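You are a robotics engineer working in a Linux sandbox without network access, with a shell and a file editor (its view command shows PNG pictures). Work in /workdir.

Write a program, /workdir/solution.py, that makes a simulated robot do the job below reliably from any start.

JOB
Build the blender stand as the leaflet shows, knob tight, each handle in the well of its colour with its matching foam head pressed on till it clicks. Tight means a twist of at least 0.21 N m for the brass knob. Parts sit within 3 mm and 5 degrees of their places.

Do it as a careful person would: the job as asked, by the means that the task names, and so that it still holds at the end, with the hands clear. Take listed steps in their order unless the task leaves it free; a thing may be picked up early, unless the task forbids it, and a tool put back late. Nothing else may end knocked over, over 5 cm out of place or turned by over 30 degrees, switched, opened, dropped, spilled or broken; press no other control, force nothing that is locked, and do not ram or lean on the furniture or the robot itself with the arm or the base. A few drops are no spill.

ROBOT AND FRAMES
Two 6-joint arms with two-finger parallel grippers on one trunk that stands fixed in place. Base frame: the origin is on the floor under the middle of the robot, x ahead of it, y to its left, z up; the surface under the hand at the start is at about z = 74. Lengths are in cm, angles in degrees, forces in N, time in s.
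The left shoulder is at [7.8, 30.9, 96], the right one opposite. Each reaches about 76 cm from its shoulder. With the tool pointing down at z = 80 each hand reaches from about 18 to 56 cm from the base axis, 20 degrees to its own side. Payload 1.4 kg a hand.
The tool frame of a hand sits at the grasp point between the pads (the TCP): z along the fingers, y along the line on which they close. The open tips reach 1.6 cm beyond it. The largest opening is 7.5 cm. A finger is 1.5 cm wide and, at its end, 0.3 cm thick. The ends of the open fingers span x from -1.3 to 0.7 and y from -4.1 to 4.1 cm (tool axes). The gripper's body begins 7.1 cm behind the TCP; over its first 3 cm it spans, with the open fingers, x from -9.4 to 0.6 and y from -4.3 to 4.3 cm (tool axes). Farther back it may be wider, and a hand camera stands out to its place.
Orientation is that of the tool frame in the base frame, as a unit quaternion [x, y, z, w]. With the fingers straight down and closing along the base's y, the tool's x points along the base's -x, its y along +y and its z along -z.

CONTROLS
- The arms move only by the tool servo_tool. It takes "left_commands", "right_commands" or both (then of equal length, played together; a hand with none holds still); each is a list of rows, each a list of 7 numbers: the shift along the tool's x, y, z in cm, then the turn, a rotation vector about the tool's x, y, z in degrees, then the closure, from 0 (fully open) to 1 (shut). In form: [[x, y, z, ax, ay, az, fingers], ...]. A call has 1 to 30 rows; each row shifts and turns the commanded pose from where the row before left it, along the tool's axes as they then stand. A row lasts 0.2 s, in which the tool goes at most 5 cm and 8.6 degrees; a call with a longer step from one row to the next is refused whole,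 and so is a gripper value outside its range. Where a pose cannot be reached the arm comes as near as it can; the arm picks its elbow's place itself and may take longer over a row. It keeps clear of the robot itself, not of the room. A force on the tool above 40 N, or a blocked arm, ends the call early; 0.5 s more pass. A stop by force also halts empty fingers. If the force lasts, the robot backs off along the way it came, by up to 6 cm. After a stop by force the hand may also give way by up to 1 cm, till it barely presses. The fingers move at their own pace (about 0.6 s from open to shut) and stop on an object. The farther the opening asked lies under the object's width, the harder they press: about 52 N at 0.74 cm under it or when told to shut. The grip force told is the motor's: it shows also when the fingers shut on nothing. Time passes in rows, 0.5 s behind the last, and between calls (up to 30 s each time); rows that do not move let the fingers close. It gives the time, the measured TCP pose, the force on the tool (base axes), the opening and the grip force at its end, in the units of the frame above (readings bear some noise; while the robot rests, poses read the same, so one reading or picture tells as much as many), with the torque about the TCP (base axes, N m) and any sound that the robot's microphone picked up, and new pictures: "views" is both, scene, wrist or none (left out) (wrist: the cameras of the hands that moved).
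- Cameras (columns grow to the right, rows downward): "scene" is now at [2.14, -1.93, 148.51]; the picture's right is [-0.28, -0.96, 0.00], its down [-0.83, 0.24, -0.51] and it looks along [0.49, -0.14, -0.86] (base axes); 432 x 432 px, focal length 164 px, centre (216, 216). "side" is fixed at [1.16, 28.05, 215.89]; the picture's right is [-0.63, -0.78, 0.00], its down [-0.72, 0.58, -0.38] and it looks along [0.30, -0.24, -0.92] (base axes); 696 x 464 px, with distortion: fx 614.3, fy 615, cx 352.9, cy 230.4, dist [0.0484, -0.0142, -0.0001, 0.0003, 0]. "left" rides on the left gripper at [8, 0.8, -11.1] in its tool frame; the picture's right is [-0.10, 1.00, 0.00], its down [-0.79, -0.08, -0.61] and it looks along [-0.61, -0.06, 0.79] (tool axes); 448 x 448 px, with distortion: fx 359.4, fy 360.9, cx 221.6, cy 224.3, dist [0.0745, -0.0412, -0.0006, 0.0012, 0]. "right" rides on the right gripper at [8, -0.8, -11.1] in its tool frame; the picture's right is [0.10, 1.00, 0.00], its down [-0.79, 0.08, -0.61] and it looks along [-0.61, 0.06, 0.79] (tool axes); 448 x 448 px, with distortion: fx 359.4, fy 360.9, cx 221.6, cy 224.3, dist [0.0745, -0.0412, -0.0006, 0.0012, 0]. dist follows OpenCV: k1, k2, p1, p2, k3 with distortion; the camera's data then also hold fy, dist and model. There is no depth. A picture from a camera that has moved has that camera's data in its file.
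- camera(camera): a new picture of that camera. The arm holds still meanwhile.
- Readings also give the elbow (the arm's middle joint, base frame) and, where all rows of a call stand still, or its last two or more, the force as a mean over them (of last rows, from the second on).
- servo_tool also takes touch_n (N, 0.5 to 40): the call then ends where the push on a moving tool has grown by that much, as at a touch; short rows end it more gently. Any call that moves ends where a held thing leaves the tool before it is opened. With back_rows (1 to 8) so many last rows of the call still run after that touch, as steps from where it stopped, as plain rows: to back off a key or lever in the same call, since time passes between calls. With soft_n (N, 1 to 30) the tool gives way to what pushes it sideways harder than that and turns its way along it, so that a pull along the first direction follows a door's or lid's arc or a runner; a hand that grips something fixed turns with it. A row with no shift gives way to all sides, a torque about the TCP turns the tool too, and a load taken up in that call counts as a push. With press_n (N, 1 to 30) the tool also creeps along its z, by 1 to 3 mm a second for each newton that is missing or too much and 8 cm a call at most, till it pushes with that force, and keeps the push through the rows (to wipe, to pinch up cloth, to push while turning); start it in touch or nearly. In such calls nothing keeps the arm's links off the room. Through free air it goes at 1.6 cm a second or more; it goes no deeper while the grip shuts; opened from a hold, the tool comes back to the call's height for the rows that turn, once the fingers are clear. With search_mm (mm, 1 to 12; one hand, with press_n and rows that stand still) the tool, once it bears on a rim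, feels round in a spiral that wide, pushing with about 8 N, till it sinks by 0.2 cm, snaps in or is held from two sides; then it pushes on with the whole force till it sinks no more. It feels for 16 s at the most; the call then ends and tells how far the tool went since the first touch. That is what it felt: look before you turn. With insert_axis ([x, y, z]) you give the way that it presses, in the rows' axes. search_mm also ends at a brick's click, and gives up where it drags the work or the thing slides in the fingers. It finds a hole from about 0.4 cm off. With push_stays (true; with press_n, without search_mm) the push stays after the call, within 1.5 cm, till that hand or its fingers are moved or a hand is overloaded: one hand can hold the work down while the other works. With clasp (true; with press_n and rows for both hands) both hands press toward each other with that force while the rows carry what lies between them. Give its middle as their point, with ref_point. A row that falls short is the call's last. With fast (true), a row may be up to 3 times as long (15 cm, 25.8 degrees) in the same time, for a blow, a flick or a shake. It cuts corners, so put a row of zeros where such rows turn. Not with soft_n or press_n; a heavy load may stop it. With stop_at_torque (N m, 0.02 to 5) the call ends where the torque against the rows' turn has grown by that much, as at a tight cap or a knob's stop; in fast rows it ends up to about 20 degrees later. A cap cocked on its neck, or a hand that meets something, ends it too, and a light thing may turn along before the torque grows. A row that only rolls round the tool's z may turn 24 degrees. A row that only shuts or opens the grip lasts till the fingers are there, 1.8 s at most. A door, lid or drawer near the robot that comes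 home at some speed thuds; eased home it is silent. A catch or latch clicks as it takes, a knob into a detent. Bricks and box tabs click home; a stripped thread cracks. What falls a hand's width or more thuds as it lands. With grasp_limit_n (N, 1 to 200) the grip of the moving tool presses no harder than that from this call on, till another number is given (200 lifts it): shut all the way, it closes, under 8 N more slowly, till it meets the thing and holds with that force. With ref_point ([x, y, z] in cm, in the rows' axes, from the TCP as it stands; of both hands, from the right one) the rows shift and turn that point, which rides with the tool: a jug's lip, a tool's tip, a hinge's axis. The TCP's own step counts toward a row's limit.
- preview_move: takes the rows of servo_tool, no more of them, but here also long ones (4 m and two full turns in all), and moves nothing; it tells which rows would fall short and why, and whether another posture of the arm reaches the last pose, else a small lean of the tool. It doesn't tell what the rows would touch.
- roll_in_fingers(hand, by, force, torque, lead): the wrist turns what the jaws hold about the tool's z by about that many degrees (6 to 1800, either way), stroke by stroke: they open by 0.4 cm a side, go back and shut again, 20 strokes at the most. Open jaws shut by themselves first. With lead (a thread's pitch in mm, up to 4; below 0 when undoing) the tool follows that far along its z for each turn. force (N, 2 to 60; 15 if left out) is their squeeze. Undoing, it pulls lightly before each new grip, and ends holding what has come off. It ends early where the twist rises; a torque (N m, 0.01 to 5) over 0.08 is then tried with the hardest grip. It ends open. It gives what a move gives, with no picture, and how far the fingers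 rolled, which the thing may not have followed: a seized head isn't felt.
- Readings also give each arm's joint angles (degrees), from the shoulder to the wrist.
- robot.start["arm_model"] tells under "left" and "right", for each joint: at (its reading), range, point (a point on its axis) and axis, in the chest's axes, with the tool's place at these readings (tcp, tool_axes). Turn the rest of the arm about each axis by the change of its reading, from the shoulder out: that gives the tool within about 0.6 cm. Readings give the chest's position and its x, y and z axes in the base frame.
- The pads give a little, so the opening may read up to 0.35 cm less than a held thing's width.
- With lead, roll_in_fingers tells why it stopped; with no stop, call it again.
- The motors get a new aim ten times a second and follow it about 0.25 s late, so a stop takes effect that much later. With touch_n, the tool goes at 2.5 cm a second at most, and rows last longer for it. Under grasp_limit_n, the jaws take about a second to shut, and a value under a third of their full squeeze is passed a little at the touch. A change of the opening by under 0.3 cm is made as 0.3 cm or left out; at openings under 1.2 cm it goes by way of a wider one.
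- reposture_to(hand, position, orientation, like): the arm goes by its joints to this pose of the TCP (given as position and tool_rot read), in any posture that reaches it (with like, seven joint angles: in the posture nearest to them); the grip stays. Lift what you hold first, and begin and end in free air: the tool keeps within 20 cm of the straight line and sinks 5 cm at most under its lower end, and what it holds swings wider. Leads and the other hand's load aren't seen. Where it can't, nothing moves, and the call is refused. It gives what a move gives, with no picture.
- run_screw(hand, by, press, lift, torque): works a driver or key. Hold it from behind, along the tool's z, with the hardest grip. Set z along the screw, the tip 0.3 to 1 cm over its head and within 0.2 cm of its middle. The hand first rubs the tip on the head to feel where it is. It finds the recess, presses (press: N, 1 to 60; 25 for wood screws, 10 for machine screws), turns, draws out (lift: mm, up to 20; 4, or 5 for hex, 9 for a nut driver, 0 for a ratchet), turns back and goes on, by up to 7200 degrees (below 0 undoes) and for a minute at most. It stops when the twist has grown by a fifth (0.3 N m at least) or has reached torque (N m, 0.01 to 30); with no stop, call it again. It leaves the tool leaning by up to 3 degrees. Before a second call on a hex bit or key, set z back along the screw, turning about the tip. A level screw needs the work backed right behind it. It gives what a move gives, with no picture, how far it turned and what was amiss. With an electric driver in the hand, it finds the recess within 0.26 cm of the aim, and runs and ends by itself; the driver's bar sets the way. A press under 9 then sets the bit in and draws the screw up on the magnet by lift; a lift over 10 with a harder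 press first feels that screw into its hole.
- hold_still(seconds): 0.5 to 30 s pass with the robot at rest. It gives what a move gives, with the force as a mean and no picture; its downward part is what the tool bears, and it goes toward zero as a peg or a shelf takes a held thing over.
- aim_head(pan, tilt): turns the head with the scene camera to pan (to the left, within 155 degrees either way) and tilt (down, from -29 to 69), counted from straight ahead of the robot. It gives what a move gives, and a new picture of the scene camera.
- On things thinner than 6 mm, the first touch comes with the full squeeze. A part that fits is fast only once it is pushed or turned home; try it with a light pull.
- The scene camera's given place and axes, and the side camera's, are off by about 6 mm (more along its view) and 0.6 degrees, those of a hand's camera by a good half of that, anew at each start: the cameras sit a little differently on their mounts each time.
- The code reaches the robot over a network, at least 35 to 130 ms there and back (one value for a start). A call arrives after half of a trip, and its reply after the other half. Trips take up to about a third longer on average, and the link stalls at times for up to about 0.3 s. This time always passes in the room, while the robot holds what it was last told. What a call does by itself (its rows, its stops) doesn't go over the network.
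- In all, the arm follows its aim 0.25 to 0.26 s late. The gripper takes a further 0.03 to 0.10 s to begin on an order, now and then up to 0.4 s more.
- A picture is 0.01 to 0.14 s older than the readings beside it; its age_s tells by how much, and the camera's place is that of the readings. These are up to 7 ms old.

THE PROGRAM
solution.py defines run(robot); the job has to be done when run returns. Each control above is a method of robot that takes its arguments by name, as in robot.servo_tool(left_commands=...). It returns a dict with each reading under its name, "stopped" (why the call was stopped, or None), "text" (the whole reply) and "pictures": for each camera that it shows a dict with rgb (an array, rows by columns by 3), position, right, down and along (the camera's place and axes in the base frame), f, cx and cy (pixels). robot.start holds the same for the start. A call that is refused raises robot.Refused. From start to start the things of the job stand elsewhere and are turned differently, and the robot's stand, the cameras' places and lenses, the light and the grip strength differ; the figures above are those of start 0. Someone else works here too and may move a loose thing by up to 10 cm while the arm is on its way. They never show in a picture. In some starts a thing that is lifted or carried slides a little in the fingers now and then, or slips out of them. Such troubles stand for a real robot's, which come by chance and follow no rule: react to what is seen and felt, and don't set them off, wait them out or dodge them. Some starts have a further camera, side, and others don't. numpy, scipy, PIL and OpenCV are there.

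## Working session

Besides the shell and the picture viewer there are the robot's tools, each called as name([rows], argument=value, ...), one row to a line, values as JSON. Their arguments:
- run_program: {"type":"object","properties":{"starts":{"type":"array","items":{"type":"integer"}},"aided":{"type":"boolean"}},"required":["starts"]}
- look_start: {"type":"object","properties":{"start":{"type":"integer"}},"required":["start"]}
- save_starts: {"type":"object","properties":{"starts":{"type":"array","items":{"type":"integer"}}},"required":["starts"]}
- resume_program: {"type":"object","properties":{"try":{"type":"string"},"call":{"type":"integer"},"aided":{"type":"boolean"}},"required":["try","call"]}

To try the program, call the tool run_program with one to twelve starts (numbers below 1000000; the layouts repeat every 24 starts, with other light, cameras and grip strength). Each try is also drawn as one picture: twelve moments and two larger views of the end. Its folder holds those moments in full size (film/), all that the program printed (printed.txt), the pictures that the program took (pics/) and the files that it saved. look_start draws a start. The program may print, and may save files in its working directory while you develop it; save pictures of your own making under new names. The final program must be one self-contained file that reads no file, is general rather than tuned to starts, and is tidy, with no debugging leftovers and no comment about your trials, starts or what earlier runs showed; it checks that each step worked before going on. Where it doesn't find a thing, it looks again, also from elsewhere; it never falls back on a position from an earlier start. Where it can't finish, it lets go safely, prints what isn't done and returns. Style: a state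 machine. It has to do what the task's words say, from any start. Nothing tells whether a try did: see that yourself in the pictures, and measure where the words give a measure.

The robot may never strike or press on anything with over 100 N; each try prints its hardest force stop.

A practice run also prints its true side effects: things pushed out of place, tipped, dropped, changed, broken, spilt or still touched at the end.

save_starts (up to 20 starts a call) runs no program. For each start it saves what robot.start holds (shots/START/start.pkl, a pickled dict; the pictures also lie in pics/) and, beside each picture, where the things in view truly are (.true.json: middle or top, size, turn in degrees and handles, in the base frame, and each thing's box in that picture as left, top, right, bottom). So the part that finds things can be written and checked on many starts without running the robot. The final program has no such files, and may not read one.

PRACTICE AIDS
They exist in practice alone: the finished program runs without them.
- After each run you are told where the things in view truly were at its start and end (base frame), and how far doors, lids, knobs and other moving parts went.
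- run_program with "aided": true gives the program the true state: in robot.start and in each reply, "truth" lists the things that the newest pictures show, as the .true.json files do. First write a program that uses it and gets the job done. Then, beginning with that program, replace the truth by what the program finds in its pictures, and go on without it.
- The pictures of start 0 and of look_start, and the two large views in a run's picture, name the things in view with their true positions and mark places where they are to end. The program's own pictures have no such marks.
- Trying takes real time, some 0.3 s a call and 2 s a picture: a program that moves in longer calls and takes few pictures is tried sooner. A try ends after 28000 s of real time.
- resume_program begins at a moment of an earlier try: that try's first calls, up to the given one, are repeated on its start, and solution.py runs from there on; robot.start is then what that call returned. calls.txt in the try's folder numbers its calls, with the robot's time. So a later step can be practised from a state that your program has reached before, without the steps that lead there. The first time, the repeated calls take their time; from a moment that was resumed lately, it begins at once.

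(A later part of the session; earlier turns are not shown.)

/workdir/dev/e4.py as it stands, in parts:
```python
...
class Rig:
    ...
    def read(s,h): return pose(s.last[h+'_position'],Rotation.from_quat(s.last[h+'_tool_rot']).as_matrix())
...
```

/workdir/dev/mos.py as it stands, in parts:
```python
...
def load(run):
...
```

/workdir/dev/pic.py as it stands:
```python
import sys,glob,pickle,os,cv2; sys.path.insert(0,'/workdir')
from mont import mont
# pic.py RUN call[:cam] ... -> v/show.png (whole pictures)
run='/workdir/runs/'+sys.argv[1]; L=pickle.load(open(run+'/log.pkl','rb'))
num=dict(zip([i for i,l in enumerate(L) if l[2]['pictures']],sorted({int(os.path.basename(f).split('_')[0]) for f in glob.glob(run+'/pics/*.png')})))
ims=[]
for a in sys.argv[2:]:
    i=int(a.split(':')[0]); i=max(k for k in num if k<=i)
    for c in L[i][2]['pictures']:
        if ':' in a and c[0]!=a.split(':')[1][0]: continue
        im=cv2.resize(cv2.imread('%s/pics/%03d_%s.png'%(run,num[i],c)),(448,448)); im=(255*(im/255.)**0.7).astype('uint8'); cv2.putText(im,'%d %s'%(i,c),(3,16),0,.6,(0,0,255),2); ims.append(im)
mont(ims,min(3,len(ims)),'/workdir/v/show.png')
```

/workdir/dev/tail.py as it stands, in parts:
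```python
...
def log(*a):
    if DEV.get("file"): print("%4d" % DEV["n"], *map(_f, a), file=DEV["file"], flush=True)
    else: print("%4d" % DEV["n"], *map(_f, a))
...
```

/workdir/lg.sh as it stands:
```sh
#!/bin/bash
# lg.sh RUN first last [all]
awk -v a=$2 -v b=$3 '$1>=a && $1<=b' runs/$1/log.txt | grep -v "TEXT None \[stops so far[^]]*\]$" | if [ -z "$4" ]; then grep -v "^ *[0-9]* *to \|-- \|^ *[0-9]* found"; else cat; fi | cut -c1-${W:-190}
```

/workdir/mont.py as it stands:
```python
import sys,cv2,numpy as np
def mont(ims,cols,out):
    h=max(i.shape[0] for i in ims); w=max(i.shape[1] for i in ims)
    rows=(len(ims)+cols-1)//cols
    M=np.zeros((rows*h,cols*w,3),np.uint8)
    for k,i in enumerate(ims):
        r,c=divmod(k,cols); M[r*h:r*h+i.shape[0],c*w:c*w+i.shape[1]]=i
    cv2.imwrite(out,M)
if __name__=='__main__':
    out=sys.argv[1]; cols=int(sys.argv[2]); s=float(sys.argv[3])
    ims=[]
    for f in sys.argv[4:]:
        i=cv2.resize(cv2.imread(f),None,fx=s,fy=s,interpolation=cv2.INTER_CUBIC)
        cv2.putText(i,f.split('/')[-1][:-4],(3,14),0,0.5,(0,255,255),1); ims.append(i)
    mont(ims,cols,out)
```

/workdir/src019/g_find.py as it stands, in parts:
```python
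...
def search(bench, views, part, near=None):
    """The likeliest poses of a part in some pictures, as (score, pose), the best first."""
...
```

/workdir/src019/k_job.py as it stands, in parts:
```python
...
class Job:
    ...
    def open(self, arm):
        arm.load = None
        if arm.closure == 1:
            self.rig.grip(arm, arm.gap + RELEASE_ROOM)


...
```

View /workdir/v/show.png

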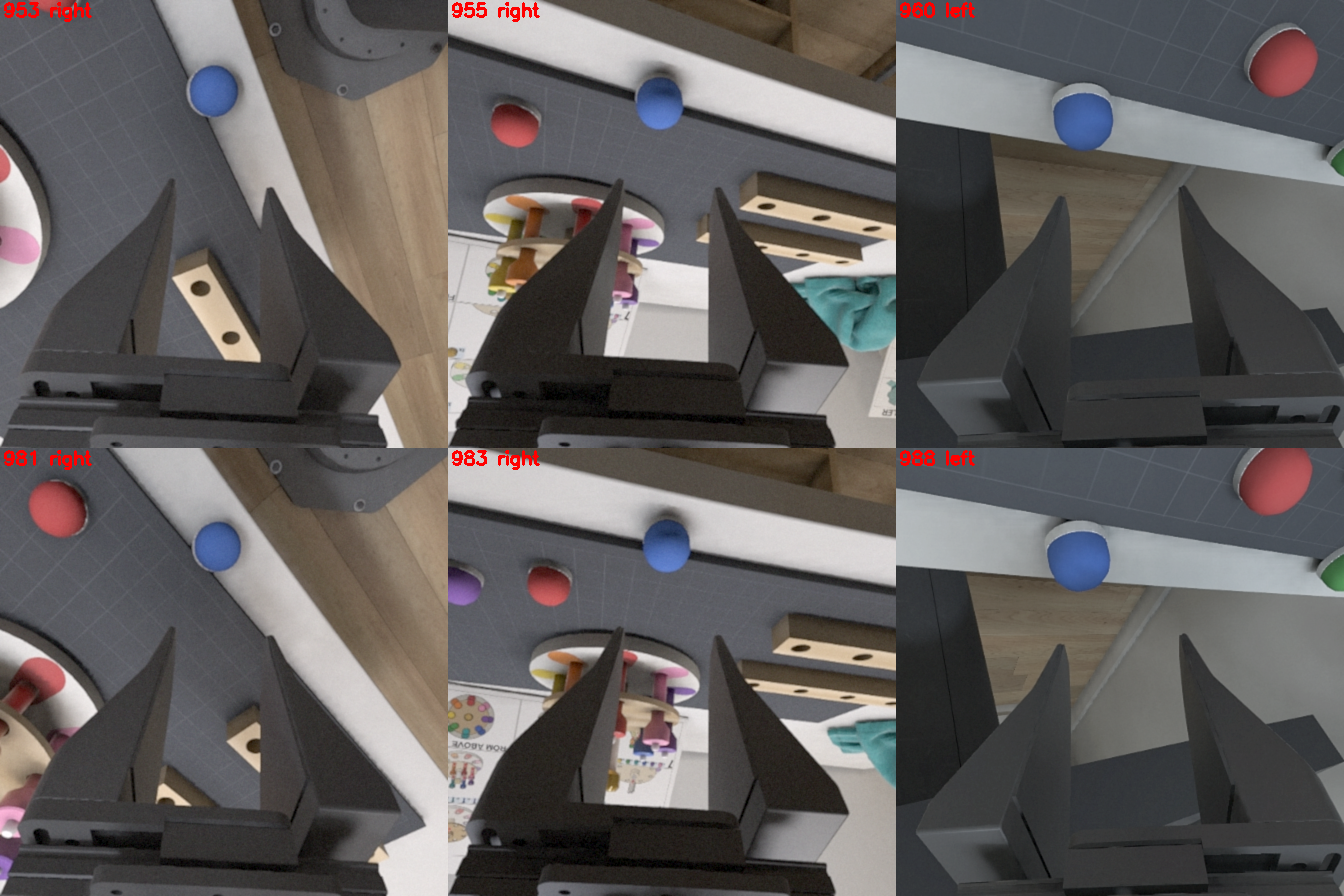

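```bash
cd /workdir && grep -n "PRINT" runs/019_start58/log.txt | cut -c1-220 | head -30; echo; grep -n "PRINT" runs/019_start51/log.txt | cut -c1-220 | head; echo; grep -h "heard" runs/019_*/log.txt | sed 's/.*heard: \([a-z, ]*\).*/\1/' | sort | uniq -c
```

```text
912:1102 PRINT Trouble: the right arm was stopped (stopped in row 3 (right hand): the held thing left the tool; the commanded pose is now the measured one).
947:1150 PRINT Trouble: the yellow handle isn't in the hand as it should be.
952:1152 PRINT Trouble: the yellow handle isn't in the hand as it should be.
1051:1292 PRINT Trouble: the yellow head is nowhere to be seen.
1207:1452 PRINT Trouble: the yellow handle isn't where it was.
1217:1461 PRINT Trouble: the yellow handle isn't where it was.
1230:1476 PRINT Trouble: the fingers missed the yellow handle.
1240:1486 PRINT Trouble: the yellow handle isn't where it was.
1250:1495 PRINT Trouble: the yellow handle isn't where it was.
1255:1496 PRINT Not done: yellow handle, yellow head.

698: 879 PRINT Trouble: the teal head isn't in the hand as it should be.
860:1017 PRINT Trouble: the teal head doesn't go into its place.
869:1023 PRINT Trouble: the left arm was stopped (stopped in row 4 (left hand): the force on the tool passed its limit at 42 N (the readings are from after the stop); the commanded pose is now the measured one).
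1236:1409 PRINT Trouble: the teal handle or the stand has shifted.
1353:1526 PRINT The stand is built.

      1 pop
      1 pop, thud
     87 snap
      1 snap stopped in row 
```

```bash
cd /workdir && W=200 ./lg.sh 019_start58 1088 1153 all | cut -c1-210; echo ------; W=200 ./lg.sh 019_start51 1008 1030 all; grep -n "pop" runs/019_*/log.txt | cut -c1-200
```

```text
1088    to 1.01 [-0.08 -0.14 -0.22 -0.60 0.03 0.09] F [7.41 4.90 -3.33] T [-0.08 0.10 -0.05] rise 0.79
1089    to 1.45 [-0.07 -0.07 -0.06 -0.34 -0.06 0.26] F [1.03 1.00 -3.48] T [0.02 -0.10 -0.04] rise 1.39
1090   stand moved [0.28 0.21 -0.00 0.00 0.00 -0.08] 0.91 166
1090   handle [-0.00 -0.01 0.58 -0.88 -2.39] 0.81 101
1090   sight: change [-0.13 0.07 -0.43 3.19 4.14 -0.32] share 0.82 50 at [-0.03 -0.06 0.35 2.81 4.09 0.04] [0.10 0.10]
1091    to 0.17 [-0.18 -0.00 -0.06 -0.11 0.28 0.07] F [5.31 2.83 -0.92] T [0.03 0.15 0.02] rise 0.11
1092    to -0.02 [-0.09 -0.12 -0.02 -0.08 0.06 -0.00] F [-2.80 -2.31 2.48] T [-0.01 0.09 0.01] rise -0.03
1093    to -0.21 [-0.07 0.03 0.06 -0.04 -0.09 0.06] F [-0.64 -1.13 3.87] T [0.01 0.13 0.03] rise -0.11
1094    to -0.40 [-0.01 -0.08 0.10 -0.04 -0.10 -0.07] F [0.22 -0.26 3.57] T [0.00 0.15 0.00] rise -0.26
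1095    press 4 [-0.07 0.00 -0.52 -0.29 -0.12 -0.13] F [-1.77 -1.62 4.98] gap 2.35 rise -0.45
1096    press 8 [-0.02 -0.17 -0.65 -0.23 -0.22 -0.14] F [0.29 0.35 7.29] gap 2.35 rise -0.54
1097    press 12 [-0.19 -0.25 -0.85 -0.63 0.19 -0.13] F [-2.25 -1.03 8.05] gap 2.24 rise -0.72
1098    press 16 [-0.27 -0.39 -1.01 -0.79 0.35 -0.13] F [0.01 -0.18 12.00] gap 2.22 rise -0.79
1099    press 20 [-0.23 -0.55 -1.15 -0.85 0.39 -0.17] F [-2.65 -1.04 15.29] gap 2.22 rise -0.86
1100   stand sought 0.48 107 [1.88 1.78] []
1100   stand moved [-0.14 -0.34 -0.00 -0.00 0.00 -2.06] 0.48 107
1100   stand sought 0.52 104 [1.87 1.79] []
1100   handle [0.10 -0.04 -0.07 -2.07 0.77] 0.84 66
1100   sight: change [0.37 0.25 0.69 3.77 -10.24 -0.25] share 0.82 61 at [0.05 -0.13 0.18 3.13 -9.78 1.74] [0.10 0.10]
1101    press 24 [-0.00 -0.19 0.05 2.99 -9.68 1.73] F [-2.10 -0.68 17.45] gap 2.22 rise 0.39
1102    TEXT stopped in row 3 (right hand): the held thing left the tool; the commanded pose is now the measured one [heard: snap stopped in row 3 (right hand): the held thing left the tool; the comma
1102 PRINT Trouble: the right arm was stopped (stopped in row 3 (right hand): the held thing left the tool; the commanded pose is now the measured one).
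1102 -- recover yellow head
1102 -- open_up yellow head
1104 -- choose yellow head
1104 -- locate yellow head
1107   stand moved [0.24 0.39 0.00 -0.00 0.00 2.83] 0.88 68
1107 check yellow handle [0.00 -0.12 -0.07] slope 2.33 yaw 19.58 share 0.66 21 sz 0.08 [0.10]
1110   stand moved [0.10 -0.31 -0.00 0.00 0.00 -1.14] 0.90 198
1110 check yellow handle [0.08 0.07 -0.20] slope 1.67 yaw 19.49 share 0.62 30 sz 0.08 [0.10]
1110 -- choose yellow head
1110 -- locate yellow handle
1115 inspect yellow handle [48.00 6.70 81.10] slope 53.92 yaw 13.24 share 0.49 82 like 0.67 [0.88 41.52 9.92 53.92 65.63] [0.81 0.95 0.70 1.17 0.97]
1119 inspect yellow handle [49.32 6.93 80.78] slope 49.91 yaw 6.66 share 0.41 69 like 0.70 [1.62 41.38 12.64 49.91 89.62] [0.86 1.03 0.87 1.10 0.92]
1123 inspect yellow handle [54.58 1.60 81.30] slope 44.55 yaw 3.50 share 0.42 53 like 0.57 [12.18 44.55 0.00 49.31 99.00] [0.83 1.00 0.72 0.89 0.99]
1129 seek 0.68 [48.90 7.17 81.08] 52.44
1133 inspect yellow handle [49.35 7.29 81.32] slope 55.00 yaw 8.12 share 0.54 83 like 0.68 [55.73 55.00 10.86 58.35 92.98] [1.19 1.21 0.92 1.19 0.97]
1133 -- plan yellow handle
1133 -- approach yellow handle
1133 pick right cost 1.49 angles [24.15 46.96 76.54 28.28 -22.73 70.27] tilt 35.64
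1137 hover [0.56 0.22 0.20] share 0.49 39
1137 -- descend yellow handle
1141 -- grasp yellow handle
1143 grasp: miss [-0.01 -0.02 -0.07 -0.08 0.05 0.27] gap 2.53 of 2.50 force [2.12 -1.63 5.52] moved [0.21 0.02 -0.19 -0.28 0.87 1.11] sag [-0.01 -0.21 0.48 -0.34 0.05 0.23]
1144 -- heft yellow handle
1145   slid? [2.26 -1.72 -0.01 -14.18 -17.48 -0.99] 0.42 31 was 0.46 44
1145   slid? [2.47 -1.89 0.07 -15.53 -19.11 -1.08] 0.47 36 was 0.46 44
1145 held [-0.17 -0.21 -0.28 -2.43 0.66 0.02] share 0.46 44 gap 2.42
1145 -- carry yellow handle
1145 put True [51.30 1.76 76.16] slope 0.00 angles [31.90 47.91 71.66 29.33 -13.50 -15.61] tilt 33.64
1146 -- align yellow handle
1146 observer -102.08 [-19.23 19.23 12.68]
1148    to 6.14 [0.09 -0.52 0.16 -1.01 -0.08 -0.18] F [2.26 0.85 3.26] T [-0.01 -0.01 -0.12] rise 6.33
1149    to 5.85 [0.17 -0.61 0.21 -1.27 -0.23 -0.04] F [3.95 0.76 3.80] T [0.00 -0.03 -0.12] rise 6.10
1150   slid? [-2.53 1.35 1.11 18.05 33.19 2.95] 0.32 49 was 0.33 50
1150   slid? [-1.82 0.85 0.67 13.25 27.95 3.24] 0.29 45 was 0.33 50
1150 PRINT Trouble: the yellow handle isn't in the hand as it should be.
1150 -- recover yellow handle
1151 -- heft yellow handle
1152   slid? [-0.71 0.06 0.16 -1.09 3.43 0.10] 0.32 32 was 0.36 38
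1152   slid? [-1.36 0.69 0.36 3.82 7.03 0.63] 0.31 34 was 0.36 38
1152 PRINT Trouble: the yellow handle isn't in the hand as it should be.
1152 -- recover yellow handle
1153 -- carry yellow handle
1153 put False [33.40 9.47 74.80] slope 0.00 angles [54.02 32.29 102.54 11.66 -3.10 0.88] tilt 33.64
------
1008    to 2.55 [-0.24 -0.41 0.92 -2.35 0.15 -0.42] F [-0.16 -0.11 11.84] T [-0.11 -0.03 0.02] rise 3.69
1009    to 2.00 [-0.23 -0.70 1.30 -3.37 0.07 -0.52] F [-1.40 0.63 13.18] T [-0.03 -0.05 0.08] rise 3.55
1010    to 1.45 [-0.30 -0.68 1.75 -3.71 0.64 -0.90] F [-2.13 2.89 16.65] T [0.10 0.01 0.07] rise 3.52
1011   handle [-0.28 -0.05 0.71 7.26 -11.86] 0.36 30
1011   sight: change [-0.05 -0.05 -0.03 -0.20 -0.19 0.07] share 0.71 48 at [-0.29 -0.93 3.03 -3.94 0.49 -0.87] [0.10 0.10]
1012    to 3.05 [-0.30 -0.06 0.53 -1.05 0.48 -0.49] F [1.40 -1.43 4.94] T [-0.27 -0.16 0.03] rise 3.64
1013    to 2.75 [-0.36 -0.13 0.69 -1.25 0.51 -0.61] F [-4.97 2.21 9.81] T [-0.10 -0.18 0.06] rise 3.61
1014    press 4 [-0.48 -0.10 3.29 -1.47 0.80 -0.98] F [1.26 -0.51 12.65] gap 2.60 rise 3.52
1015    press 8 [-0.51 -0.11 3.19 -1.60 0.77 -1.00] F [2.38 -1.24 14.81] gap 2.60 rise 3.47
1016    press 12 [-0.44 -0.09 3.05 -1.23 0.73 -0.89] F [-2.46 1.02 17.35] gap 2.60 rise 3.39
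1017 PRINT Trouble: the teal head doesn't go into its place.
1017 -- recover teal head
1018 -- carry teal head
1018 put False [33.32 -1.67 74.93] slope 5.00 angles [-48.73 34.80 143.10 -54.10 1.35 0.18] tilt 56.21
1020    TEXT None [heard: pop, thud]
1020 -- set_down teal head
1021    to 1.71 [0.94 0.89 -1.34 2.84 -2.71 0.57] F [-1.67 1.66 4.04] T [0.09 0.06 0.00] rise 0.53
1022    to 1.20 [0.85 0.88 -1.16 2.62 -2.51 0.49] F [-3.04 4.64 8.59] T [0.09 0.02 -0.01] rise 0.30
1023    TEXT stopped in row 4 (left hand): the force on the tool passed its limit at 42 N (the readings are from after the stop); the commanded pose is now the measured one [stopped in row 4 (left han
1023 PRINT Trouble: the left arm was stopped (stopped in row 4 (left hand): the force on the tool passed its limit at 42 N (the readings are from after the stop); the commanded pose is now the measure
1023 -- recover teal head
1025 -- carry teal head
1025 put False [33.32 -1.67 74.93] slope 5.00 angles [-48.73 34.80 143.10 -54.10 1.35 0.18] tilt 56.21
1026 -- set_down teal head
1027    to 2.80 [0.21 0.24 -0.30 0.86 -0.60 0.23] F [-1.63 0.43 4.11] T [0.04 0.04 0.05] rise 2.58
1028    to 2.27 [0.14 0.29 -0.30 0.75 -0.59 0.15] F [-0.10 0.30 3.87] T [0.07 0.07 0.04] rise 2.04
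1029    to 1.73 [0.10 0.11 -0.06 0.24 -0.29 0.18] F [-0.75 -0.03 3.71] T [0.08 0.10 0.06] rise 1.72
1030    to 1.20 [0.11 0.05 -0.16 0.33 -0.24 0.14] F [-1.94 1.21 3.87] T [0.06 0.11 0.08] rise 1.09
runs/019_start51/log.txt:864:1020    TEXT None [heard: pop, thud]
runs/019_start58/log.txt:980:1194    TEXT None [heard: pop]
```

```bash
cd /workdir && awk '$1>=850 && $1<=1017' runs/019_start51/log.txt | grep -n "snap\|press\|PECK\|PRINT\|-- \|sight\|handle" | cut -c1-190 | head -60
```

```text
1: 850 -- align teal head
5: 854   handle [0.01 -0.04 -0.21 -0.56 -0.19] 0.77 57
6: 854   sight: change [-0.25 0.08 -0.05 -0.54 -0.09 0.40] share 0.84 65 at [-0.32 -0.05 2.26 -0.59 0.21 0.22] [0.10 0.10]
11: 859   handle [-0.00 -0.04 -0.15 -0.33 -0.10] 0.81 51
12: 859   sight: change [0.07 0.06 0.19 5.68 -6.76 -0.21] share 0.75 65 at [0.13 0.15 1.16 5.73 -6.72 -0.32] [0.10 0.10]
13: 859 -- press_on teal head
21: 867    press 4 [-0.06 -0.16 0.05 -1.31 0.43 -0.37] F [-5.48 2.74 7.97] gap 2.62 rise 0.18
22: 868    press 8 [-0.10 -0.11 -0.10 -1.40 0.65 -0.62] F [0.74 -0.08 10.04] gap 2.62 rise 0.08
23: 869    press 12 [-0.10 -0.05 -0.31 -1.04 0.68 -0.62] F [-4.03 2.67 12.83] gap 2.62 rise -0.07
24: 870   handle [-0.05 -0.07 -0.08 0.04 2.07] 0.90 27
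25: 870   sight: change [0.04 -0.25 0.60 -2.72 2.12 0.10] share 0.85 55 at [-0.02 -0.01 0.24 -3.81 2.84 -0.60] [0.10 0.10]
26: 871    press 16 [0.03 0.06 0.09 -3.40 2.85 -0.58] F [-3.20 1.81 14.99] gap 2.62 rise 0.37
27: 872    press 20 [0.03 0.10 -0.04 -3.11 2.86 -0.53] F [-2.46 1.79 17.23] gap 2.62 rise 0.30
28: 873    press 24 [-0.08 0.35 -0.33 -2.73 2.91 -0.64] F [0.76 0.84 19.21] gap 2.62 rise 0.05
29: 874    press 28 [-0.06 0.37 -0.45 -2.12 2.96 -0.60] F [-0.86 1.96 22.46] gap 2.62 rise -0.00
30: 875    press 32 [0.05 0.59 -1.00 -1.56 2.95 -0.48] F [0.92 1.52 24.13] gap 2.62 rise -0.51
31: 876    press 36 [0.03 0.65 -1.25 -1.12 2.92 -0.42] F [-1.45 2.67 25.63] gap 2.62 rise -0.73
32: 877    press 40 [0.08 0.73 -1.40 -0.79 2.95 -0.19] F [-1.09 2.67 29.22] gap 2.62 rise -0.80
33: 878    press 44 [0.04 0.81 -1.49 -0.76 2.90 -0.15] F [4.46 0.27 32.00] gap 2.62 rise -0.83
35: 879   handle [-0.02 -0.06 -0.07 1.01 0.91] 0.71 24
38: 879 PRINT Trouble: the teal head isn't in the hand as it should be.
39: 879 -- recover teal head
40: 880    TEXT None [heard: snap]
41: 880 -- heft teal head
45: 881 -- carry teal head
47: 883 -- align teal head
56: 892   handle [-0.03 -0.04 0.01 1.21 -0.85] 0.41 33
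57: 892   sight: change [-0.15 -0.01 0.28 -0.33 0.84 0.26] share 0.70 52 at [-0.11 -1.01 4.08 -4.62 1.28 -1.16] [0.10 0.10]
65: 900   handle [-0.00 -0.05 -0.00 0.47 -0.97] 0.40 32
68: 900   sight: change [-0.12 -0.18 -0.26 -1.13 0.91 -0.03] share 0.64 49 at [-0.38 -1.23 3.79 -5.22 1.24 -1.34] [0.10 0.10]
69: 900 -- press_on teal head
73: 904    press 4 [-0.11 -0.56 3.74 -2.27 0.11 -0.87] F [-1.55 0.58 9.05] gap 2.60 rise 3.90
74: 905    press 8 [-0.12 -0.52 3.60 -1.80 0.13 -0.87] F [-3.86 1.44 11.38] gap 2.60 rise 3.80
75: 906   PECK 1
81: 912   handle [-0.02 -0.04 0.02 1.93 -1.85] 0.50 40
84: 912   sight: change [0.10 0.06 0.06 0.97 -1.07 -0.10] share 0.65 50 at [-0.13 -1.18 3.71 -3.83 0.42 -1.79] [0.10 0.10]
87: 915    press 4 [-0.09 -0.38 3.87 -1.69 0.24 -0.57] F [5.18 -2.28 9.20] gap 2.60 rise 4.03
88: 916    press 8 [-0.05 -0.27 3.64 -1.13 0.20 -0.42] F [-3.89 1.66 10.72] gap 2.60 rise 3.83
89: 917   PECK 2
95: 923   handle [-0.05 -0.05 0.09 1.79 -2.54] 0.46 38
98: 923   sight: change [-0.05 -0.06 0.01 -0.04 0.09 0.05] share 0.67 52 at [-0.39 -1.33 3.63 -4.34 1.40 -1.26] [0.10 0.10]
101: 926    press 4 [-0.04 -0.40 3.67 -1.10 0.24 -0.28] F [0.23 -0.44 10.73] gap 2.60 rise 3.86
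102: 927    press 8 [0.03 -0.38 3.50 -0.97 0.24 -0.23] F [-0.53 0.20 13.63] gap 2.60 rise 3.75
103: 928   PECK 3
109: 934   handle [-0.09 -0.04 0.18 3.36 -3.97] 0.52 43
110: 934   sight: change [-0.02 0.00 0.17 0.07 -0.35 0.20] share 0.72 51 at [-0.02 -1.00 3.61 -4.08 0.70 -1.30] [0.10 0.10]
113: 937    press 4 [-0.10 -0.15 3.76 -1.05 0.28 -0.52] F [-6.13 2.64 9.89] gap 2.60 rise 3.93
114: 938    press 8 [-0.04 -0.19 3.59 -1.31 0.20 -0.39] F [3.13 -0.58 14.50] gap 2.60 rise 3.87
115: 939   PECK 4
121: 945   handle [-0.15 -0.04 0.26 3.86 -5.86] 0.39 31
122: 945   sight: change [-0.02 -0.07 -0.16 0.17 0.27 -0.19] share 0.70 53 at [-0.12 -1.14 3.39 -3.96 1.99 -1.93] [0.10 0.10]
125: 948    press 4 [-0.04 -0.41 3.57 -1.50 0.09 -0.24] F [1.26 -0.52 10.14] gap 2.60 rise 3.75
126: 949    press 8 [0.07 -0.48 3.41 -1.74 0.02 -0.13] F [-1.18 0.01 11.71] gap 2.60 rise 3.62
127: 950    press 12 [0.07 -0.40 3.30 -1.48 0.02 -0.10] F [1.04 -0.95 14.88] gap 2.60 rise 3.58
128: 951   PECK 5
133: 956   handle [-0.19 -0.06 0.36 5.23 -8.25] 0.41 34
134: 956   sight: change [-0.03 -0.04 0.08 0.39 0.13 -0.10] share 0.75 54 at [-0.07 -1.18 3.45 -3.43 1.14 -0.89] [0.10 0.10]
137: 959    press 4 [-0.13 -0.28 3.60 -1.36 0.27 -0.08] F [-1.07 0.70 11.37] gap 2.60 rise 3.80
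138: 960    press 8 [-0.19 -0.35 3.48 -1.60 0.23 -0.12] F [-0.39 0.76 13.28] gap 2.60 rise 3.73
139: 961   PECK 6
```

```bash
cd /workdir && W=200 ./lg.sh 019_start62 1 400 all | grep -v "   to \|TEXT" | grep -n -i "sleeve\|bore\|seek\|rake\|PRINT\|shut" | cut -c1-220 | head -90
```

```text
15:  54 found sleeve 0.75 [67.09 1.65 75.26] 82.55
22:  54 shut in []
26:  59   bore [0.88 0.80]
69: 159 -- locate sleeve
70: 164 inspect sleeve [65.20 1.36 74.99] slope 89.97 yaw -77.41 share 0.89 66 like 0.89 [81.64 89.97 12.21] [1.63 1.78 0.75]
71: 164   bore [-0.09 0.15]
72: 170 seek 0.80 [65.04 1.49 75.13] 84.14
73: 174 inspect sleeve [65.20 1.43 75.05] slope 89.75 yaw -76.35 share 0.90 66 like 0.84 [89.75 89.84 14.99 88.36 89.77] [1.75 1.74 0.84 1.72 1.74]
74: 174   bore [-0.09 0.04]
75: 174 seek 0.65 [69.81 -10.82 75.15] 66.56
76: 179 inspect sleeve [69.51 -15.44 75.23] slope 81.32 yaw 8.54 share 0.42 41 like 0.63 [65.85 88.20 8.98 50.27 81.32] [0.66 0.54 0.53 1.04 1.05]
77: 179   bore []
78: 209 seek 0.64 [65.50 1.20 74.83] 63.50
79: 214 inspect sleeve [65.32 1.43 74.96] slope 89.35 yaw -74.03 share 0.88 66 like 0.87 [47.88 79.71 6.19 60.82 89.35] [0.58 1.56 0.55 1.38 1.75]
80: 214   bore [-0.05 0.13]
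81: 214 seek 0.57 [70.16 4.30 74.91] 65.88
82: 218 inspect sleeve [69.87 3.82 75.32] slope 73.96 yaw 9.29 share 0.48 20 like 0.51 [73.96 66.81 29.92 52.21 80.15] [0.99 0.77 0.67 0.93 0.94]
83: 218   bore [-0.00 -0.09]
84: 218 seek 0.45 [26.47 14.24 74.83] 45.35
85: 222 inspect sleeve [28.23 14.66 74.83] slope 66.08 yaw 2.98 share 0.25 26 like 0.21 [66.83 66.08 32.73 33.64 86.72] [0.26 0.46 0.23 0.26 0.17]
86: 222   bore []
87: 222 seek 0.44 [69.80 13.69 75.16] 67.09
88: 226 inspect sleeve [69.77 14.36 75.36] slope 89.49 yaw -2.01 share 0.51 37 like 0.61 [64.12 89.49 29.73 71.56 87.03] [0.95 1.12 0.64 0.91 1.09]
89: 226   bore []
90: 226 -- plan sleeve
91: 226 -- approach sleeve
94: 229 -- descend sleeve
95: 234 -- draw_nearer sleeve
96: 235   rake -0.30 miss [-0.05 -0.09 -0.16] F [-1.55 0.04 2.46]
97: 236   rake 0 miss [-0.03 0.03 -0.00] F [-6.03 1.22 3.09]
98: 237   rake 0.20 miss [-0.03 0.02 0.08] F [-1.30 -0.24 3.24]
99: 238   rake 0.40 miss [-0.05 0.02 0.05] F [-0.51 -0.19 3.06]
100: 239   rake 0.60 miss [-0.08 0.06 -0.19] F [-10.69 2.36 2.86]
101: 240   raked [-4.38 1.17 -0.19] F [9.50 -1.80 -3.70]
102: 242 -- choose sleeve
103: 242 -- locate sleeve
104: 246 inspect sleeve [63.92 15.70 75.79] slope 78.20 yaw 19.76 share 0.29 27 like 0.45 [84.10 78.20 0.02 47.06 82.68] [0.70 0.74 0.70 0.71 0.61]
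105: 246   bore [-0.04]
106: 252 seek 0.79 [64.66 1.85 75.21] 88.61
107: 256 inspect sleeve [68.88 2.26 75.22] slope 88.47 yaw -84.17 share 0.93 64 like 0.82 [89.47 88.47 19.39 85.16 88.75] [1.69 1.74 0.91 1.55 1.73]
108: 256   bore [-0.10 0.30]
109: 256 -- plan sleeve
110: 256 -- approach sleeve
113: 259 -- descend sleeve
114: 265 -- draw_nearer sleeve
115: 266   rake -0.30 miss [0.01 0.04 0.03] F [0.08 0.03 3.22]
116: 267   rake 0 miss [-0.04 -0.01 -0.08] F [-9.58 3.01 2.54]
117: 268   rake 0.20 miss [0.02 -0.05 0.07] F [-2.49 0.79 3.12]
118: 269   rake 0.40 miss [-0.02 -0.02 0.02] F [-7.49 2.44 3.05]
119: 270   rake 0.60 miss [0.11 -0.07 0.22] F [-4.40 1.80 3.88]
120: 271   raked [-4.08 1.95 -0.15] F [10.70 -3.20 -2.80]
121: 273 -- choose sleeve
122: 273 -- locate sleeve
123: 277 inspect sleeve [65.30 6.79 76.03] slope 86.65 yaw -40.97 share 0.37 35 like 0.60 [76.84 80.19 8.75 84.96 86.65] [0.75 0.77 0.44 0.82 0.97]
124: 277   bore [-0.02]
125: 283 seek 0.81 [65.06 1.51 75.25] 87.71
126: 287 inspect sleeve [68.96 2.14 75.18] slope 89.09 yaw -86.22 share 0.92 66 like 0.82 [89.21 89.09 15.87 89.00 89.24] [1.71 1.74 0.90 1.73 1.74]
127: 287   bore [-0.32 0.31]
128: 287 -- plan sleeve
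129: 287 -- approach sleeve
132: 290 -- descend sleeve
133: 294 -- draw_nearer sleeve
134: 295   rake -0.30 miss [-0.02 -0.00 0.02] F [0.00 0.02 2.69]
135: 296   rake 0 miss [-0.05 0.02 -0.15] F [-4.71 1.63 2.73]
136: 297   rake 0.20 miss [-0.03 -0.01 -0.02] F [-2.21 0.44 2.68]
137: 298   rake 0.40 miss [0.06 -0.09 0.11] F [-7.21 2.52 3.95]
138: 299   rake 0.60 miss [0.11 -0.18 0.27] F [-4.80 1.48 4.24]
139: 300   raked [-4.18 1.85 -0.26] F [10.70 -3.40 -3.40]
140: 302 -- choose sleeve
141: 302 -- locate sleeve
142: 306 inspect sleeve [64.10 3.19 75.13] slope 82.10 yaw -26.74 share 0.36 32 like 0.52 [83.59 83.26 10.70 82.30 82.10] [0.57 0.75 0.40 0.87 0.87]
143: 306   bore []
144: 312 seek 0.78 [65.22 1.94 74.95] 88.05
145: 316 inspect sleeve [69.18 2.57 74.97] slope 89.80 yaw -78.24 share 0.92 67 like 0.86 [89.80 89.73 12.79] [1.78 1.77 0.78]
146: 316   bore [-0.08 -0.08]
147: 316 seek 0.60 [66.29 3.71 74.95] 84.12
148: 320 inspect sleeve [65.30 1.68 74.99] slope 89.43 yaw -74.09 share 0.86 76 like 0.79 [87.77 64.21 10.58 57.61 89.43] [0.92 1.00 0.63 1.17 1.66]
149: 320   bore [-0.03]
150: 349 seek 0.63 [65.33 1.30 74.90] 72.14
151: 354 inspect sleeve [65.35 1.72 74.93] slope 89.76 yaw -75.79 share 0.88 66 like 0.87 [68.23 89.76 9.88 82.93 89.36] [0.94 1.75 0.61 1.63 1.73]
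152: 354   bore [0.04 -0.11]
153: 354 seek 0.56 [70.14 4.94 75.16] 66.32
154: 358 inspect sleeve [70.66 6.53 74.60] slope 51.56 yaw -20.26 share 0.47 23 like 0.54 [71.34 71.18 19.24 51.56 89.05] [0.76 0.63 0.58 1.01 0.79]
155: 358   bore [0.08]
156: 358 seek 0.50 [69.56 13.80 75.20] 72.95
157: 362 inspect sleeve [69.91 11.18 75.23] slope 89.06 yaw -0.15 share 0.52 41 like 0.64 [87.87 89.77 22.74 65.06 89.06] [1.08 1.06 0.59 0.98 1.16]
158: 362   bore []
159: 362 -- plan sleeve
160: 362 -- approach sleeve
163: 365 -- descend sleeve
```

```bash
cd /workdir && python dev/pic.py 019_start62 162 164 226 254 256 287; python - <<'E'
import json,glob
for f in sorted(glob.glob('/workdir/shots/14/pics/*.true.json'))[:1]:
    for t in (json.load(open(f)) if isinstance(json.load(open(f)),list) else json.load(open(f)).get('things',[])):
        print(str(t)[:200])
E
```

```text
{'name': 'thick spacer', 'centre': [41.7, 20.6, 76.5], 'size': [2.8, 2.8, 3.4], 'yaw': -33.0, 'tilt': 0, 'foot_top_z': [74.8, 78.2], 'box': [-5, 204, 2, 224]}
{'name': 'holed disc', 'centre': [56.8, -22.4, 76.0], 'size': [15.0, 15.0, 2.4], 'yaw': -74.0, 'tilt': 0, 'foot_top_z': [74.8, 77.2]}
{'name': 'slim sleeve', 'centre': [66.2, 2.8, 75.1], 'size': [2.2, 2.2, 4.0], 'yaw': -76.0, 'tilt': 90, 'foot_top_z': [73.5, 76.6]}
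{'name': 'red blender handle', 'centre': [52.4, 25.9, 79.0], 'size': [2.6, 2.5, 8.5], 'yaw': -9.0, 'tilt': 0, 'foot_top_z': [74.8, 83.3]}
{'name': 'orange blender handle', 'centre': [30.8, 19.4, 79.0], 'size': [2.6, 2.5, 8.5], 'yaw': -72.0, 'tilt': 0, 'foot_top_z': [74.8, 83.3]}
{'name': 'yellow blender handle', 'centre': [35.1, 6.9, 79.0], 'size': [2.6, 2.5, 8.5], 'yaw': -48.0, 'tilt': 0, 'foot_top_z': [74.8, 83.3]}
{'name': 'green blender handle', 'centre': [41.4, 29.8, 79.0], 'size': [2.6, 2.5, 8.5], 'yaw': 27.0, 'tilt': 0, 'foot_top_z': [74.8, 83.3], 'box': [31, 199, 72, 257]}
{'name': 'teal blender handle', 'centre': [64.9, 10.0, 78.2], 'size': [2.6, 2.5, 8.5], 'yaw': -55.0, 'tilt': 0, 'foot_top_z': [74.0, 82.5]}
{'name': 'blue blender handle', 'centre': [47.1, 12.5, 79.0], 'size': [2.6, 2.5, 8.5], 'yaw': 64.0, 'tilt': 0, 'foot_top_z': [74.8, 83.3]}
{'name': 'purple blender handle', 'centre': [47.4, 27.3, 79.0], 'size': [2.6, 2.5, 8.5], 'yaw': 139.0, 'tilt': 0, 'foot_top_z': [74.8, 83.3], 'box': [30, 246, 66, 293]}
{'name': 'pink blender handle', 'centre': [51.5, 19.8, 79.0], 'size': [2.6, 2.5, 8.5], 'yaw': 66.0, 'tilt': 0, 'foot_top_z': [74.8, 83.3], 'box': [-5, 263, 22, 320]}
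{'name': 'brass knob', 'centre': [53.4, 14.1, 75.8], 'size': [3.0, 3.0, 2.0], 'yaw': -158.0, 'tilt': 0, 'foot_top_z': [74.8, 76.8]}
{'name': 'red foam head', 'centre': [33.3, -5.9, 75.9], 'size': [2.8, 2.8, 2.3], 'yaw': -96.0, 'tilt': 0, 'foot_top_z': [74.8, 77.1]}
{'name': 'orange foam head', 'centre': [50.9, -36.8, 75.7], 'size': [2.8, 2.8, 2.3], 'yaw': 178.0, 'tilt': 30, 'foot_top_z': [74.0, 77.4]}
{'name': 'yellow foam head', 'centre': [55.5, -35.6, 75.9], 'size': [2.8, 2.8, 2.3], 'yaw': 136.0, 'tilt': 0, 'foot_top_z': [74.8, 77.1]}
{'name': 'green foam head', 'centre': [36.2, -19.3, 75.9], 'size': [2.8, 2.8, 2.3], 'yaw': -176.0, 'tilt': 0, 'foot_top_z': [74.8, 77.1]}
```

View /workdir/v/show.png

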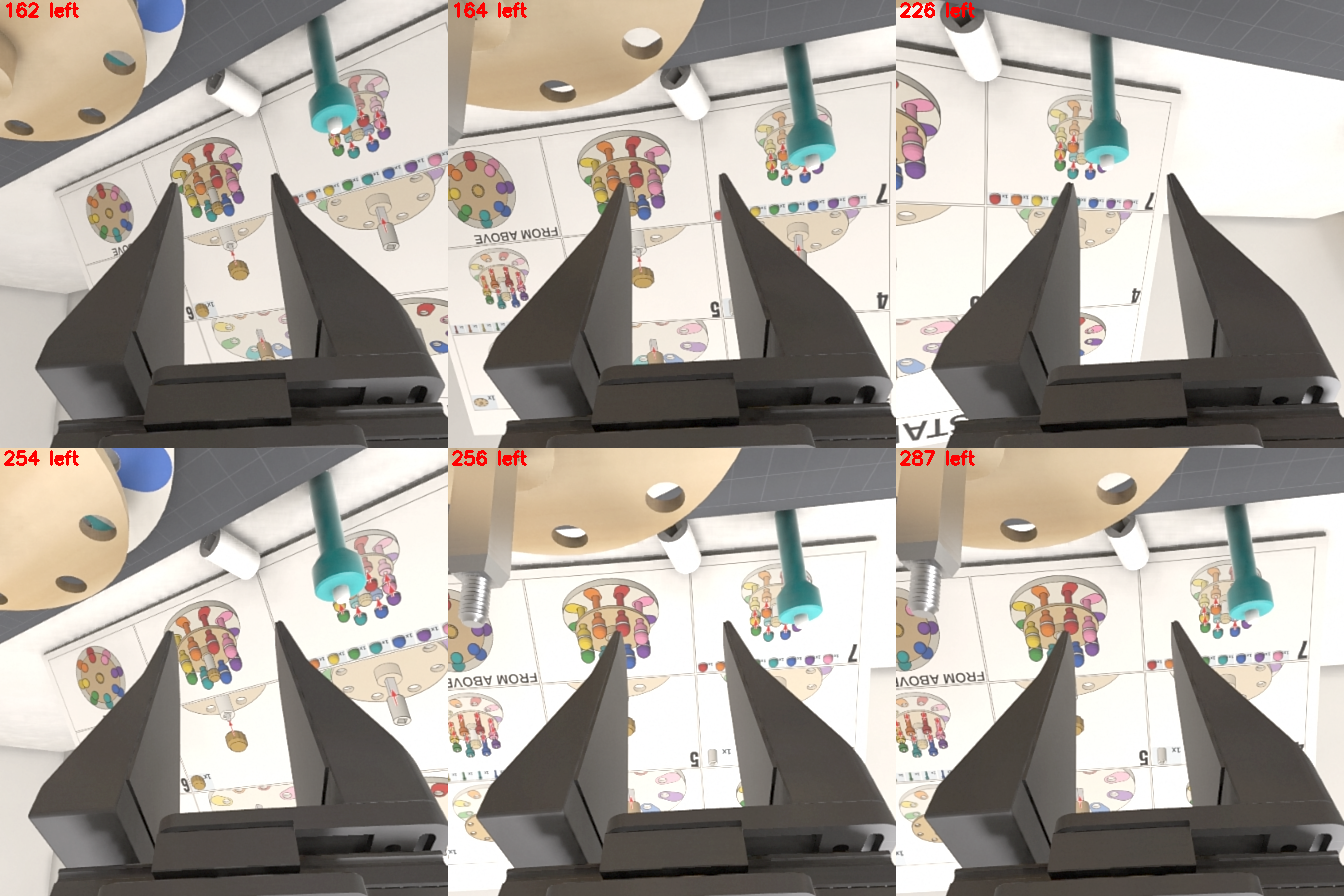

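```bash
cd /workdir && python - <<'E'
import glob,re
rows=[]
for f in sorted(glob.glob('runs/0*/log.txt')):
    L=open(f).read().split('\n')
    for i,l in enumerate(L):
        m=re.search(r'inspect (sleeve|spacer) (\[.*?\]) slope ([\d.]+).*share ([\d.]+) (\d+) like ([-\d.]+)',l)
        if m:
            b=L[i+1].split('bore')[-1] if 'bore' in L[i+1] else None
            rows.append((float(m[4])+float(m[6]),f.split('/')[1],m[1],m[2],m[3],m[4],m[5],m[6],b))
for r in sorted(rows):
    if r[0]>0.9 and r[1][:3]>='014': print('%.2f'%r[0],*r[1:])
E
```

```text
0.97 019_start62 sleeve [65.30 6.79 76.03] 86.65 0.37 35 0.60  [-0.02]
0.98 019_start65 spacer [29.52 14.64 75.77] 49.83 0.44 20 0.54  [-0.00]
0.99 019_start62 sleeve [69.87 3.82 75.32] 73.96 0.48 20 0.51  [-0.00 -0.09]
1.01 019_start62 sleeve [70.56 14.92 74.70] 72.03 0.52 48 0.49  []
1.01 019_start62 sleeve [70.66 6.53 74.60] 51.56 0.47 23 0.54  [0.08]
1.05 019_start62 sleeve [69.51 -15.44 75.23] 81.32 0.42 41 0.63  []
1.05 019_start62 sleeve [70.65 12.27 74.57] 71.94 0.52 37 0.53  [-0.89]
1.07 019_start62 sleeve [69.23 -12.09 75.50] 62.78 0.47 44 0.60  []
1.12 019_start62 sleeve [69.77 14.36 75.36] 89.49 0.51 37 0.61  []
1.16 019_start62 sleeve [69.91 11.18 75.23] 89.06 0.52 41 0.64  []
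1.21 019_start62 sleeve [66.45 9.01 74.93] 88.67 0.69 44 0.52  []
1.29 019_start62 sleeve [65.92 4.75 75.15] 89.29 0.66 39 0.63  [-0.09]
1.29 019_start62 sleeve [70.43 7.85 74.96] 87.75 0.62 31 0.67  []
1.32 019_start62 spacer [42.80 20.06 74.80] 0.05 0.73 68 0.59  [0.88 0.80]
1.34 019_start62 sleeve [65.63 4.92 75.60] 85.66 0.78 58 0.56  [-0.14]
1.37 015_start9 sleeve [65.03 10.80 76.08] 88.56 0.69 56 0.68 None
1.40 015_start9 sleeve [65.13 10.80 75.94] 88.05 0.72 63 0.68 None
1.42 015_start9 sleeve [65.03 10.76 75.98] 89.51 0.72 63 0.70 None
1.42 015_start9 sleeve [65.21 11.12 75.92] 87.21 0.72 55 0.70 None
1.42 015_start9 sleeve [65.21 11.19 75.93] 87.41 0.72 54 0.70 None
1.42 019_start48 sleeve [63.15 22.59 75.60] 89.82 0.78 59 0.64  [0.22]
1.45 019_start70 spacer [38.01 14.51 74.83] 0.05 0.81 75 0.64  [0.89 0.85]
1.46 015_start9 sleeve [65.46 11.02 75.75] 84.25 0.73 55 0.73 None
1.56 016_start0 sleeve [63.18 22.62 75.65] 84.83 0.85 68 0.71  [0.18]
1.63 016_start18 spacer [46.52 14.58 74.81] 0.01 0.86 69 0.77  [0.81 0.92]
1.65 019_start62 sleeve [65.30 1.68 74.99] 89.43 0.86 76 0.79  [-0.03]
1.66 019_start65 sleeve [58.21 3.80 75.45] 69.65 0.85 80 0.81  []
1.67 015_start3 spacer [51.33 -6.81 76.44] 3.43 0.93 54 0.74 None
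1.68 015_start3 spacer [40.45 -13.94 74.84] 0.02 0.86 81 0.82 None
1.68 015_start9 spacer [62.74 27.79 74.76] 0.04 0.95 86 0.73 None
1.68 019_start64 spacer [39.68 25.24 74.82] 0.03 0.86 82 0.82  [0.90 0.74]
1.69 019_start62 sleeve [65.34 1.68 74.89] 88.86 0.86 65 0.83  [-0.07 -0.00]
1.70 019_start64 sleeve [72.78 24.14 74.79] 0.01 0.87 73 0.83  [0.81]
1.70 015_start18 sleeve [57.18 15.60 74.74] 0.03 0.93 80 0.77 None
1.71 015_start18 spacer [46.51 14.60 74.80] 0.01 0.88 84 0.83 None
1.71 019_start62 sleeve [65.30 1.71 74.94] 89.56 0.86 65 0.85  [-0.12 -0.00]
1.73 019_start49 sleeve [65.27 17.08 74.77] 0.03 0.93 86 0.80  [0.81 0.80]
1.74 015_start3 spacer [51.76 -6.95 76.58] 7.04 0.98 58 0.76 None
1.74 016_start9 spacer [62.76 27.70 74.75] 0.03 0.96 87 0.78  [0.92 0.85]
1.74 019_start62 sleeve [65.20 1.43 75.05] 89.75 0.90 66 0.84  [-0.09 0.04]
1.74 019_start62 sleeve [68.96 2.14 75.18] 89.09 0.92 66 0.82  [-0.32 0.31]
1.75 019_start50 sleeve [34.99 37.36 75.09] 89.96 0.92 88 0.83  []
1.75 019_start62 sleeve [65.32 1.43 74.96] 89.35 0.88 66 0.87  [-0.05 0.13]
1.75 019_start62 sleeve [65.35 1.72 74.93] 89.76 0.88 66 0.87  [0.04 -0.11]
1.75 019_start62 sleeve [68.88 2.26 75.22] 88.47 0.93 64 0.82  [-0.10 0.30]
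1.75 019_start62 sleeve [69.17 2.63 75.03] 89.04 0.91 67 0.84  [0.06 -0.05]
1.76 017_start15 spacer [55.53 19.55 74.80] 0.01 0.89 84 0.87  [0.80 0.89]
1.76 017_start41 spacer [49.70 13.80 74.77] 0.02 0.95 72 0.81  [0.78 0.78]
1.77 017_start15 sleeve [67.46 11.79 74.80] 0.01 0.93 66 0.84  [0.78 0.82]
1.77 019_start52 spacer [58.92 16.83 74.71] 0.03 0.92 86 0.85  [0.88 0.76]
1.77 019_start62 sleeve [68.97 2.55 75.10] 89.12 0.92 66 0.85  [-0.03 -0.14]
1.78 019_start62 sleeve [65.20 1.36 74.99] 89.97 0.89 66 0.89  [-0.09 0.15]
1.78 019_start62 sleeve [68.97 2.54 75.15] 89.29 0.92 65 0.86  [-0.10 -0.07]
1.78 019_start62 sleeve [69.18 2.57 74.97] 89.80 0.92 67 0.86  [-0.08 -0.08]
1.79 016_start4 spacer [58.94 16.60 74.71] 0.02 0.91 85 0.88  [0.89 0.74]
1.79 017_start41 spacer [49.59 13.70 74.77] 0.04 0.93 87 0.86  [0.79 0.83]
1.79 019_start50 spacer [49.29 30.61 74.81] 0.06 0.99 81 0.80  [0.82 0.83]
1.80 017_start36 spacer [45.81 32.14 74.78] 0.04 0.91 88 0.89  [0.86 0.88]
1.80 019_start58 sleeve [30.92 32.26 74.83] 0.06 1.00 83 0.80  [0.86 0.74]
1.80 019_start65 spacer [49.70 13.77 74.78] 0.01 0.99 76 0.81  [0.80 0.78]
1.82 015_start3 spacer [54.88 11.99 74.79] 0.04 0.99 76 0.83 None
1.82 017_start41 spacer [49.62 13.64 74.76] 0.04 0.95 88 0.87  [0.80 0.82]
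1.83 017_start41 spacer [49.63 13.67 74.78] 0.04 0.95 89 0.88  [0.78 0.82]
1.83 019_start50 sleeve [37.48 -7.00 74.82] 0.03 0.93 80 0.90  [0.82 0.79]
1.83 019_start59 sleeve [63.49 10.02 74.77] 0.03 0.97 91 0.86  [0.73 0.82]
1.83 019_start65 sleeve [33.59 -21.64 76.01] 89.19 0.97 96 0.86  [0.22]
1.84 016_start18 sleeve [57.22 15.64 74.79] 0.03 0.95 80 0.89  [0.81 0.75]
1.84 016_start9 sleeve [48.42 29.25 74.81] 0.03 1.00 56 0.84  [0.79 0.80]
1.84 017_start41 spacer [49.61 13.70 74.77] 0.05 0.95 89 0.89  [0.80 0.82]
1.84 017_start41 spacer [49.62 13.69 74.77] 0.04 0.95 89 0.89  [0.79 0.83]
1.84 017_start6 sleeve [35.35 31.80 74.81] 0.07 0.94 79 0.90  [0.85 0.82]
1.85 015_start13 sleeve [45.25 17.73 74.76] 0.09 0.97 85 0.88 None
1.85 016_start4 sleeve [52.56 21.73 74.77] 0.07 0.95 81 0.90  [0.79 0.80]
1.85 017_start6 spacer [57.36 18.52 74.76] 0.04 0.96 92 0.89  [0.83 0.74]
1.85 019_start48 sleeve [40.32 -21.92 74.83] 0.05 0.93 79 0.92  [0.86 0.79]
1.85 019_start48 spacer [58.05 13.07 74.78] 0.01 0.97 90 0.88  [0.87 0.78]
1.86 016_start0 sleeve [33.04 -4.01 75.15] 0.40 0.94 81 0.92  [0.83 0.81]
1.86 017_start41 spacer [49.61 13.70 74.76] 0.03 0.97 90 0.89  [0.78 0.83]
1.86 019_start60 spacer [45.89 32.12 74.80] 0.04 0.97 94 0.89  [0.86 0.84]
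1.86 019_start52 sleeve [52.57 21.97 74.77] 0.08 0.93 79 0.93  [0.81 0.82]
1.87 015_start20 spacer [59.93 34.03 74.78] 0.01 0.99 91 0.88 None
1.87 015_start3 spacer [53.66 20.26 74.75] 0.05 0.96 91 0.91 None
1.87 015_start7 sleeve [49.65 28.96 74.81] 0.06 0.98 82 0.89 None
1.87 016_start0 spacer [58.05 13.06 74.79] 0.03 0.97 90 0.90  [0.86 0.76]
1.87 016_start13 spacer [57.72 15.77 74.26] 1.54 1.00 93 0.87  [0.84 0.70]
1.87 017_start6 spacer [57.38 18.56 74.75] 0.02 0.97 88 0.90  [0.89 0.76]
1.87 019_start51 spacer [53.65 20.41 74.44] 1.73 0.99 94 0.88  [0.82 0.79]
1.88 015_start13 spacer [57.71 15.79 74.31] 1.33 0.98 92 0.90 None
1.88 016_start13 sleeve [45.22 17.70 74.77] 0.08 0.97 85 0.91  [0.76 0.82]
1.88 019_start49 spacer [59.02 20.12 74.79] 0.02 0.95 88 0.93  [0.85 0.90]
1.88 019_start59 spacer [56.94 30.31 74.78] 0.07 0.98 92 0.90  [0.82 0.84]
1.89 016_start20 spacer [59.91 34.04 74.77] 0.02 0.99 91 0.90  [0.89 0.76]
1.89 017_start41 spacer [49.63 13.70 74.80] 0.03 1.00 93 0.89  [0.79 0.82]
1.90 016_start0 sleeve [30.50 -20.92 75.88] 89.57 1.00 96 0.90  [0.23]
1.90 019_start58 spacer [53.50 26.53 74.84] 0.03 0.99 94 0.91  [0.84 0.86]
1.91 019_start70 sleeve [58.54 13.42 74.84] 0.03 0.95 84 0.96  [0.87 0.79]
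1.91 019_start48 sleeve [31.72 -23.37 76.08] 89.28 1.00 98 0.91  [0.30]
1.92 015_start3 spacer [32.40 -23.24 76.17] 88.70 0.98 101 0.94 None
1.92 019_start65 sleeve [33.09 16.01 74.83] 0.04 1.00 70 0.92  [0.83 0.82]
1.93 019_start60 sleeve [24.65 16.32 74.85] 0.04 0.99 82 0.94  [0.83 0.67]
1.93 015_start7 spacer [55.40 29.86 74.76] 0.05 1.00 86 0.93 None
1.94 016_start20 sleeve [60.38 24.10 74.81] 0.01 1.00 67 0.94  [0.89 0.79]
1.94 017_start36 sleeve [24.63 16.34 74.83] 0.02 0.98 82 0.96  [0.88 0.73]
1.95 019_start51 sleeve [32.08 -0.03 74.84] 0.05 0.99 86 0.96  [0.75 0.83]
```

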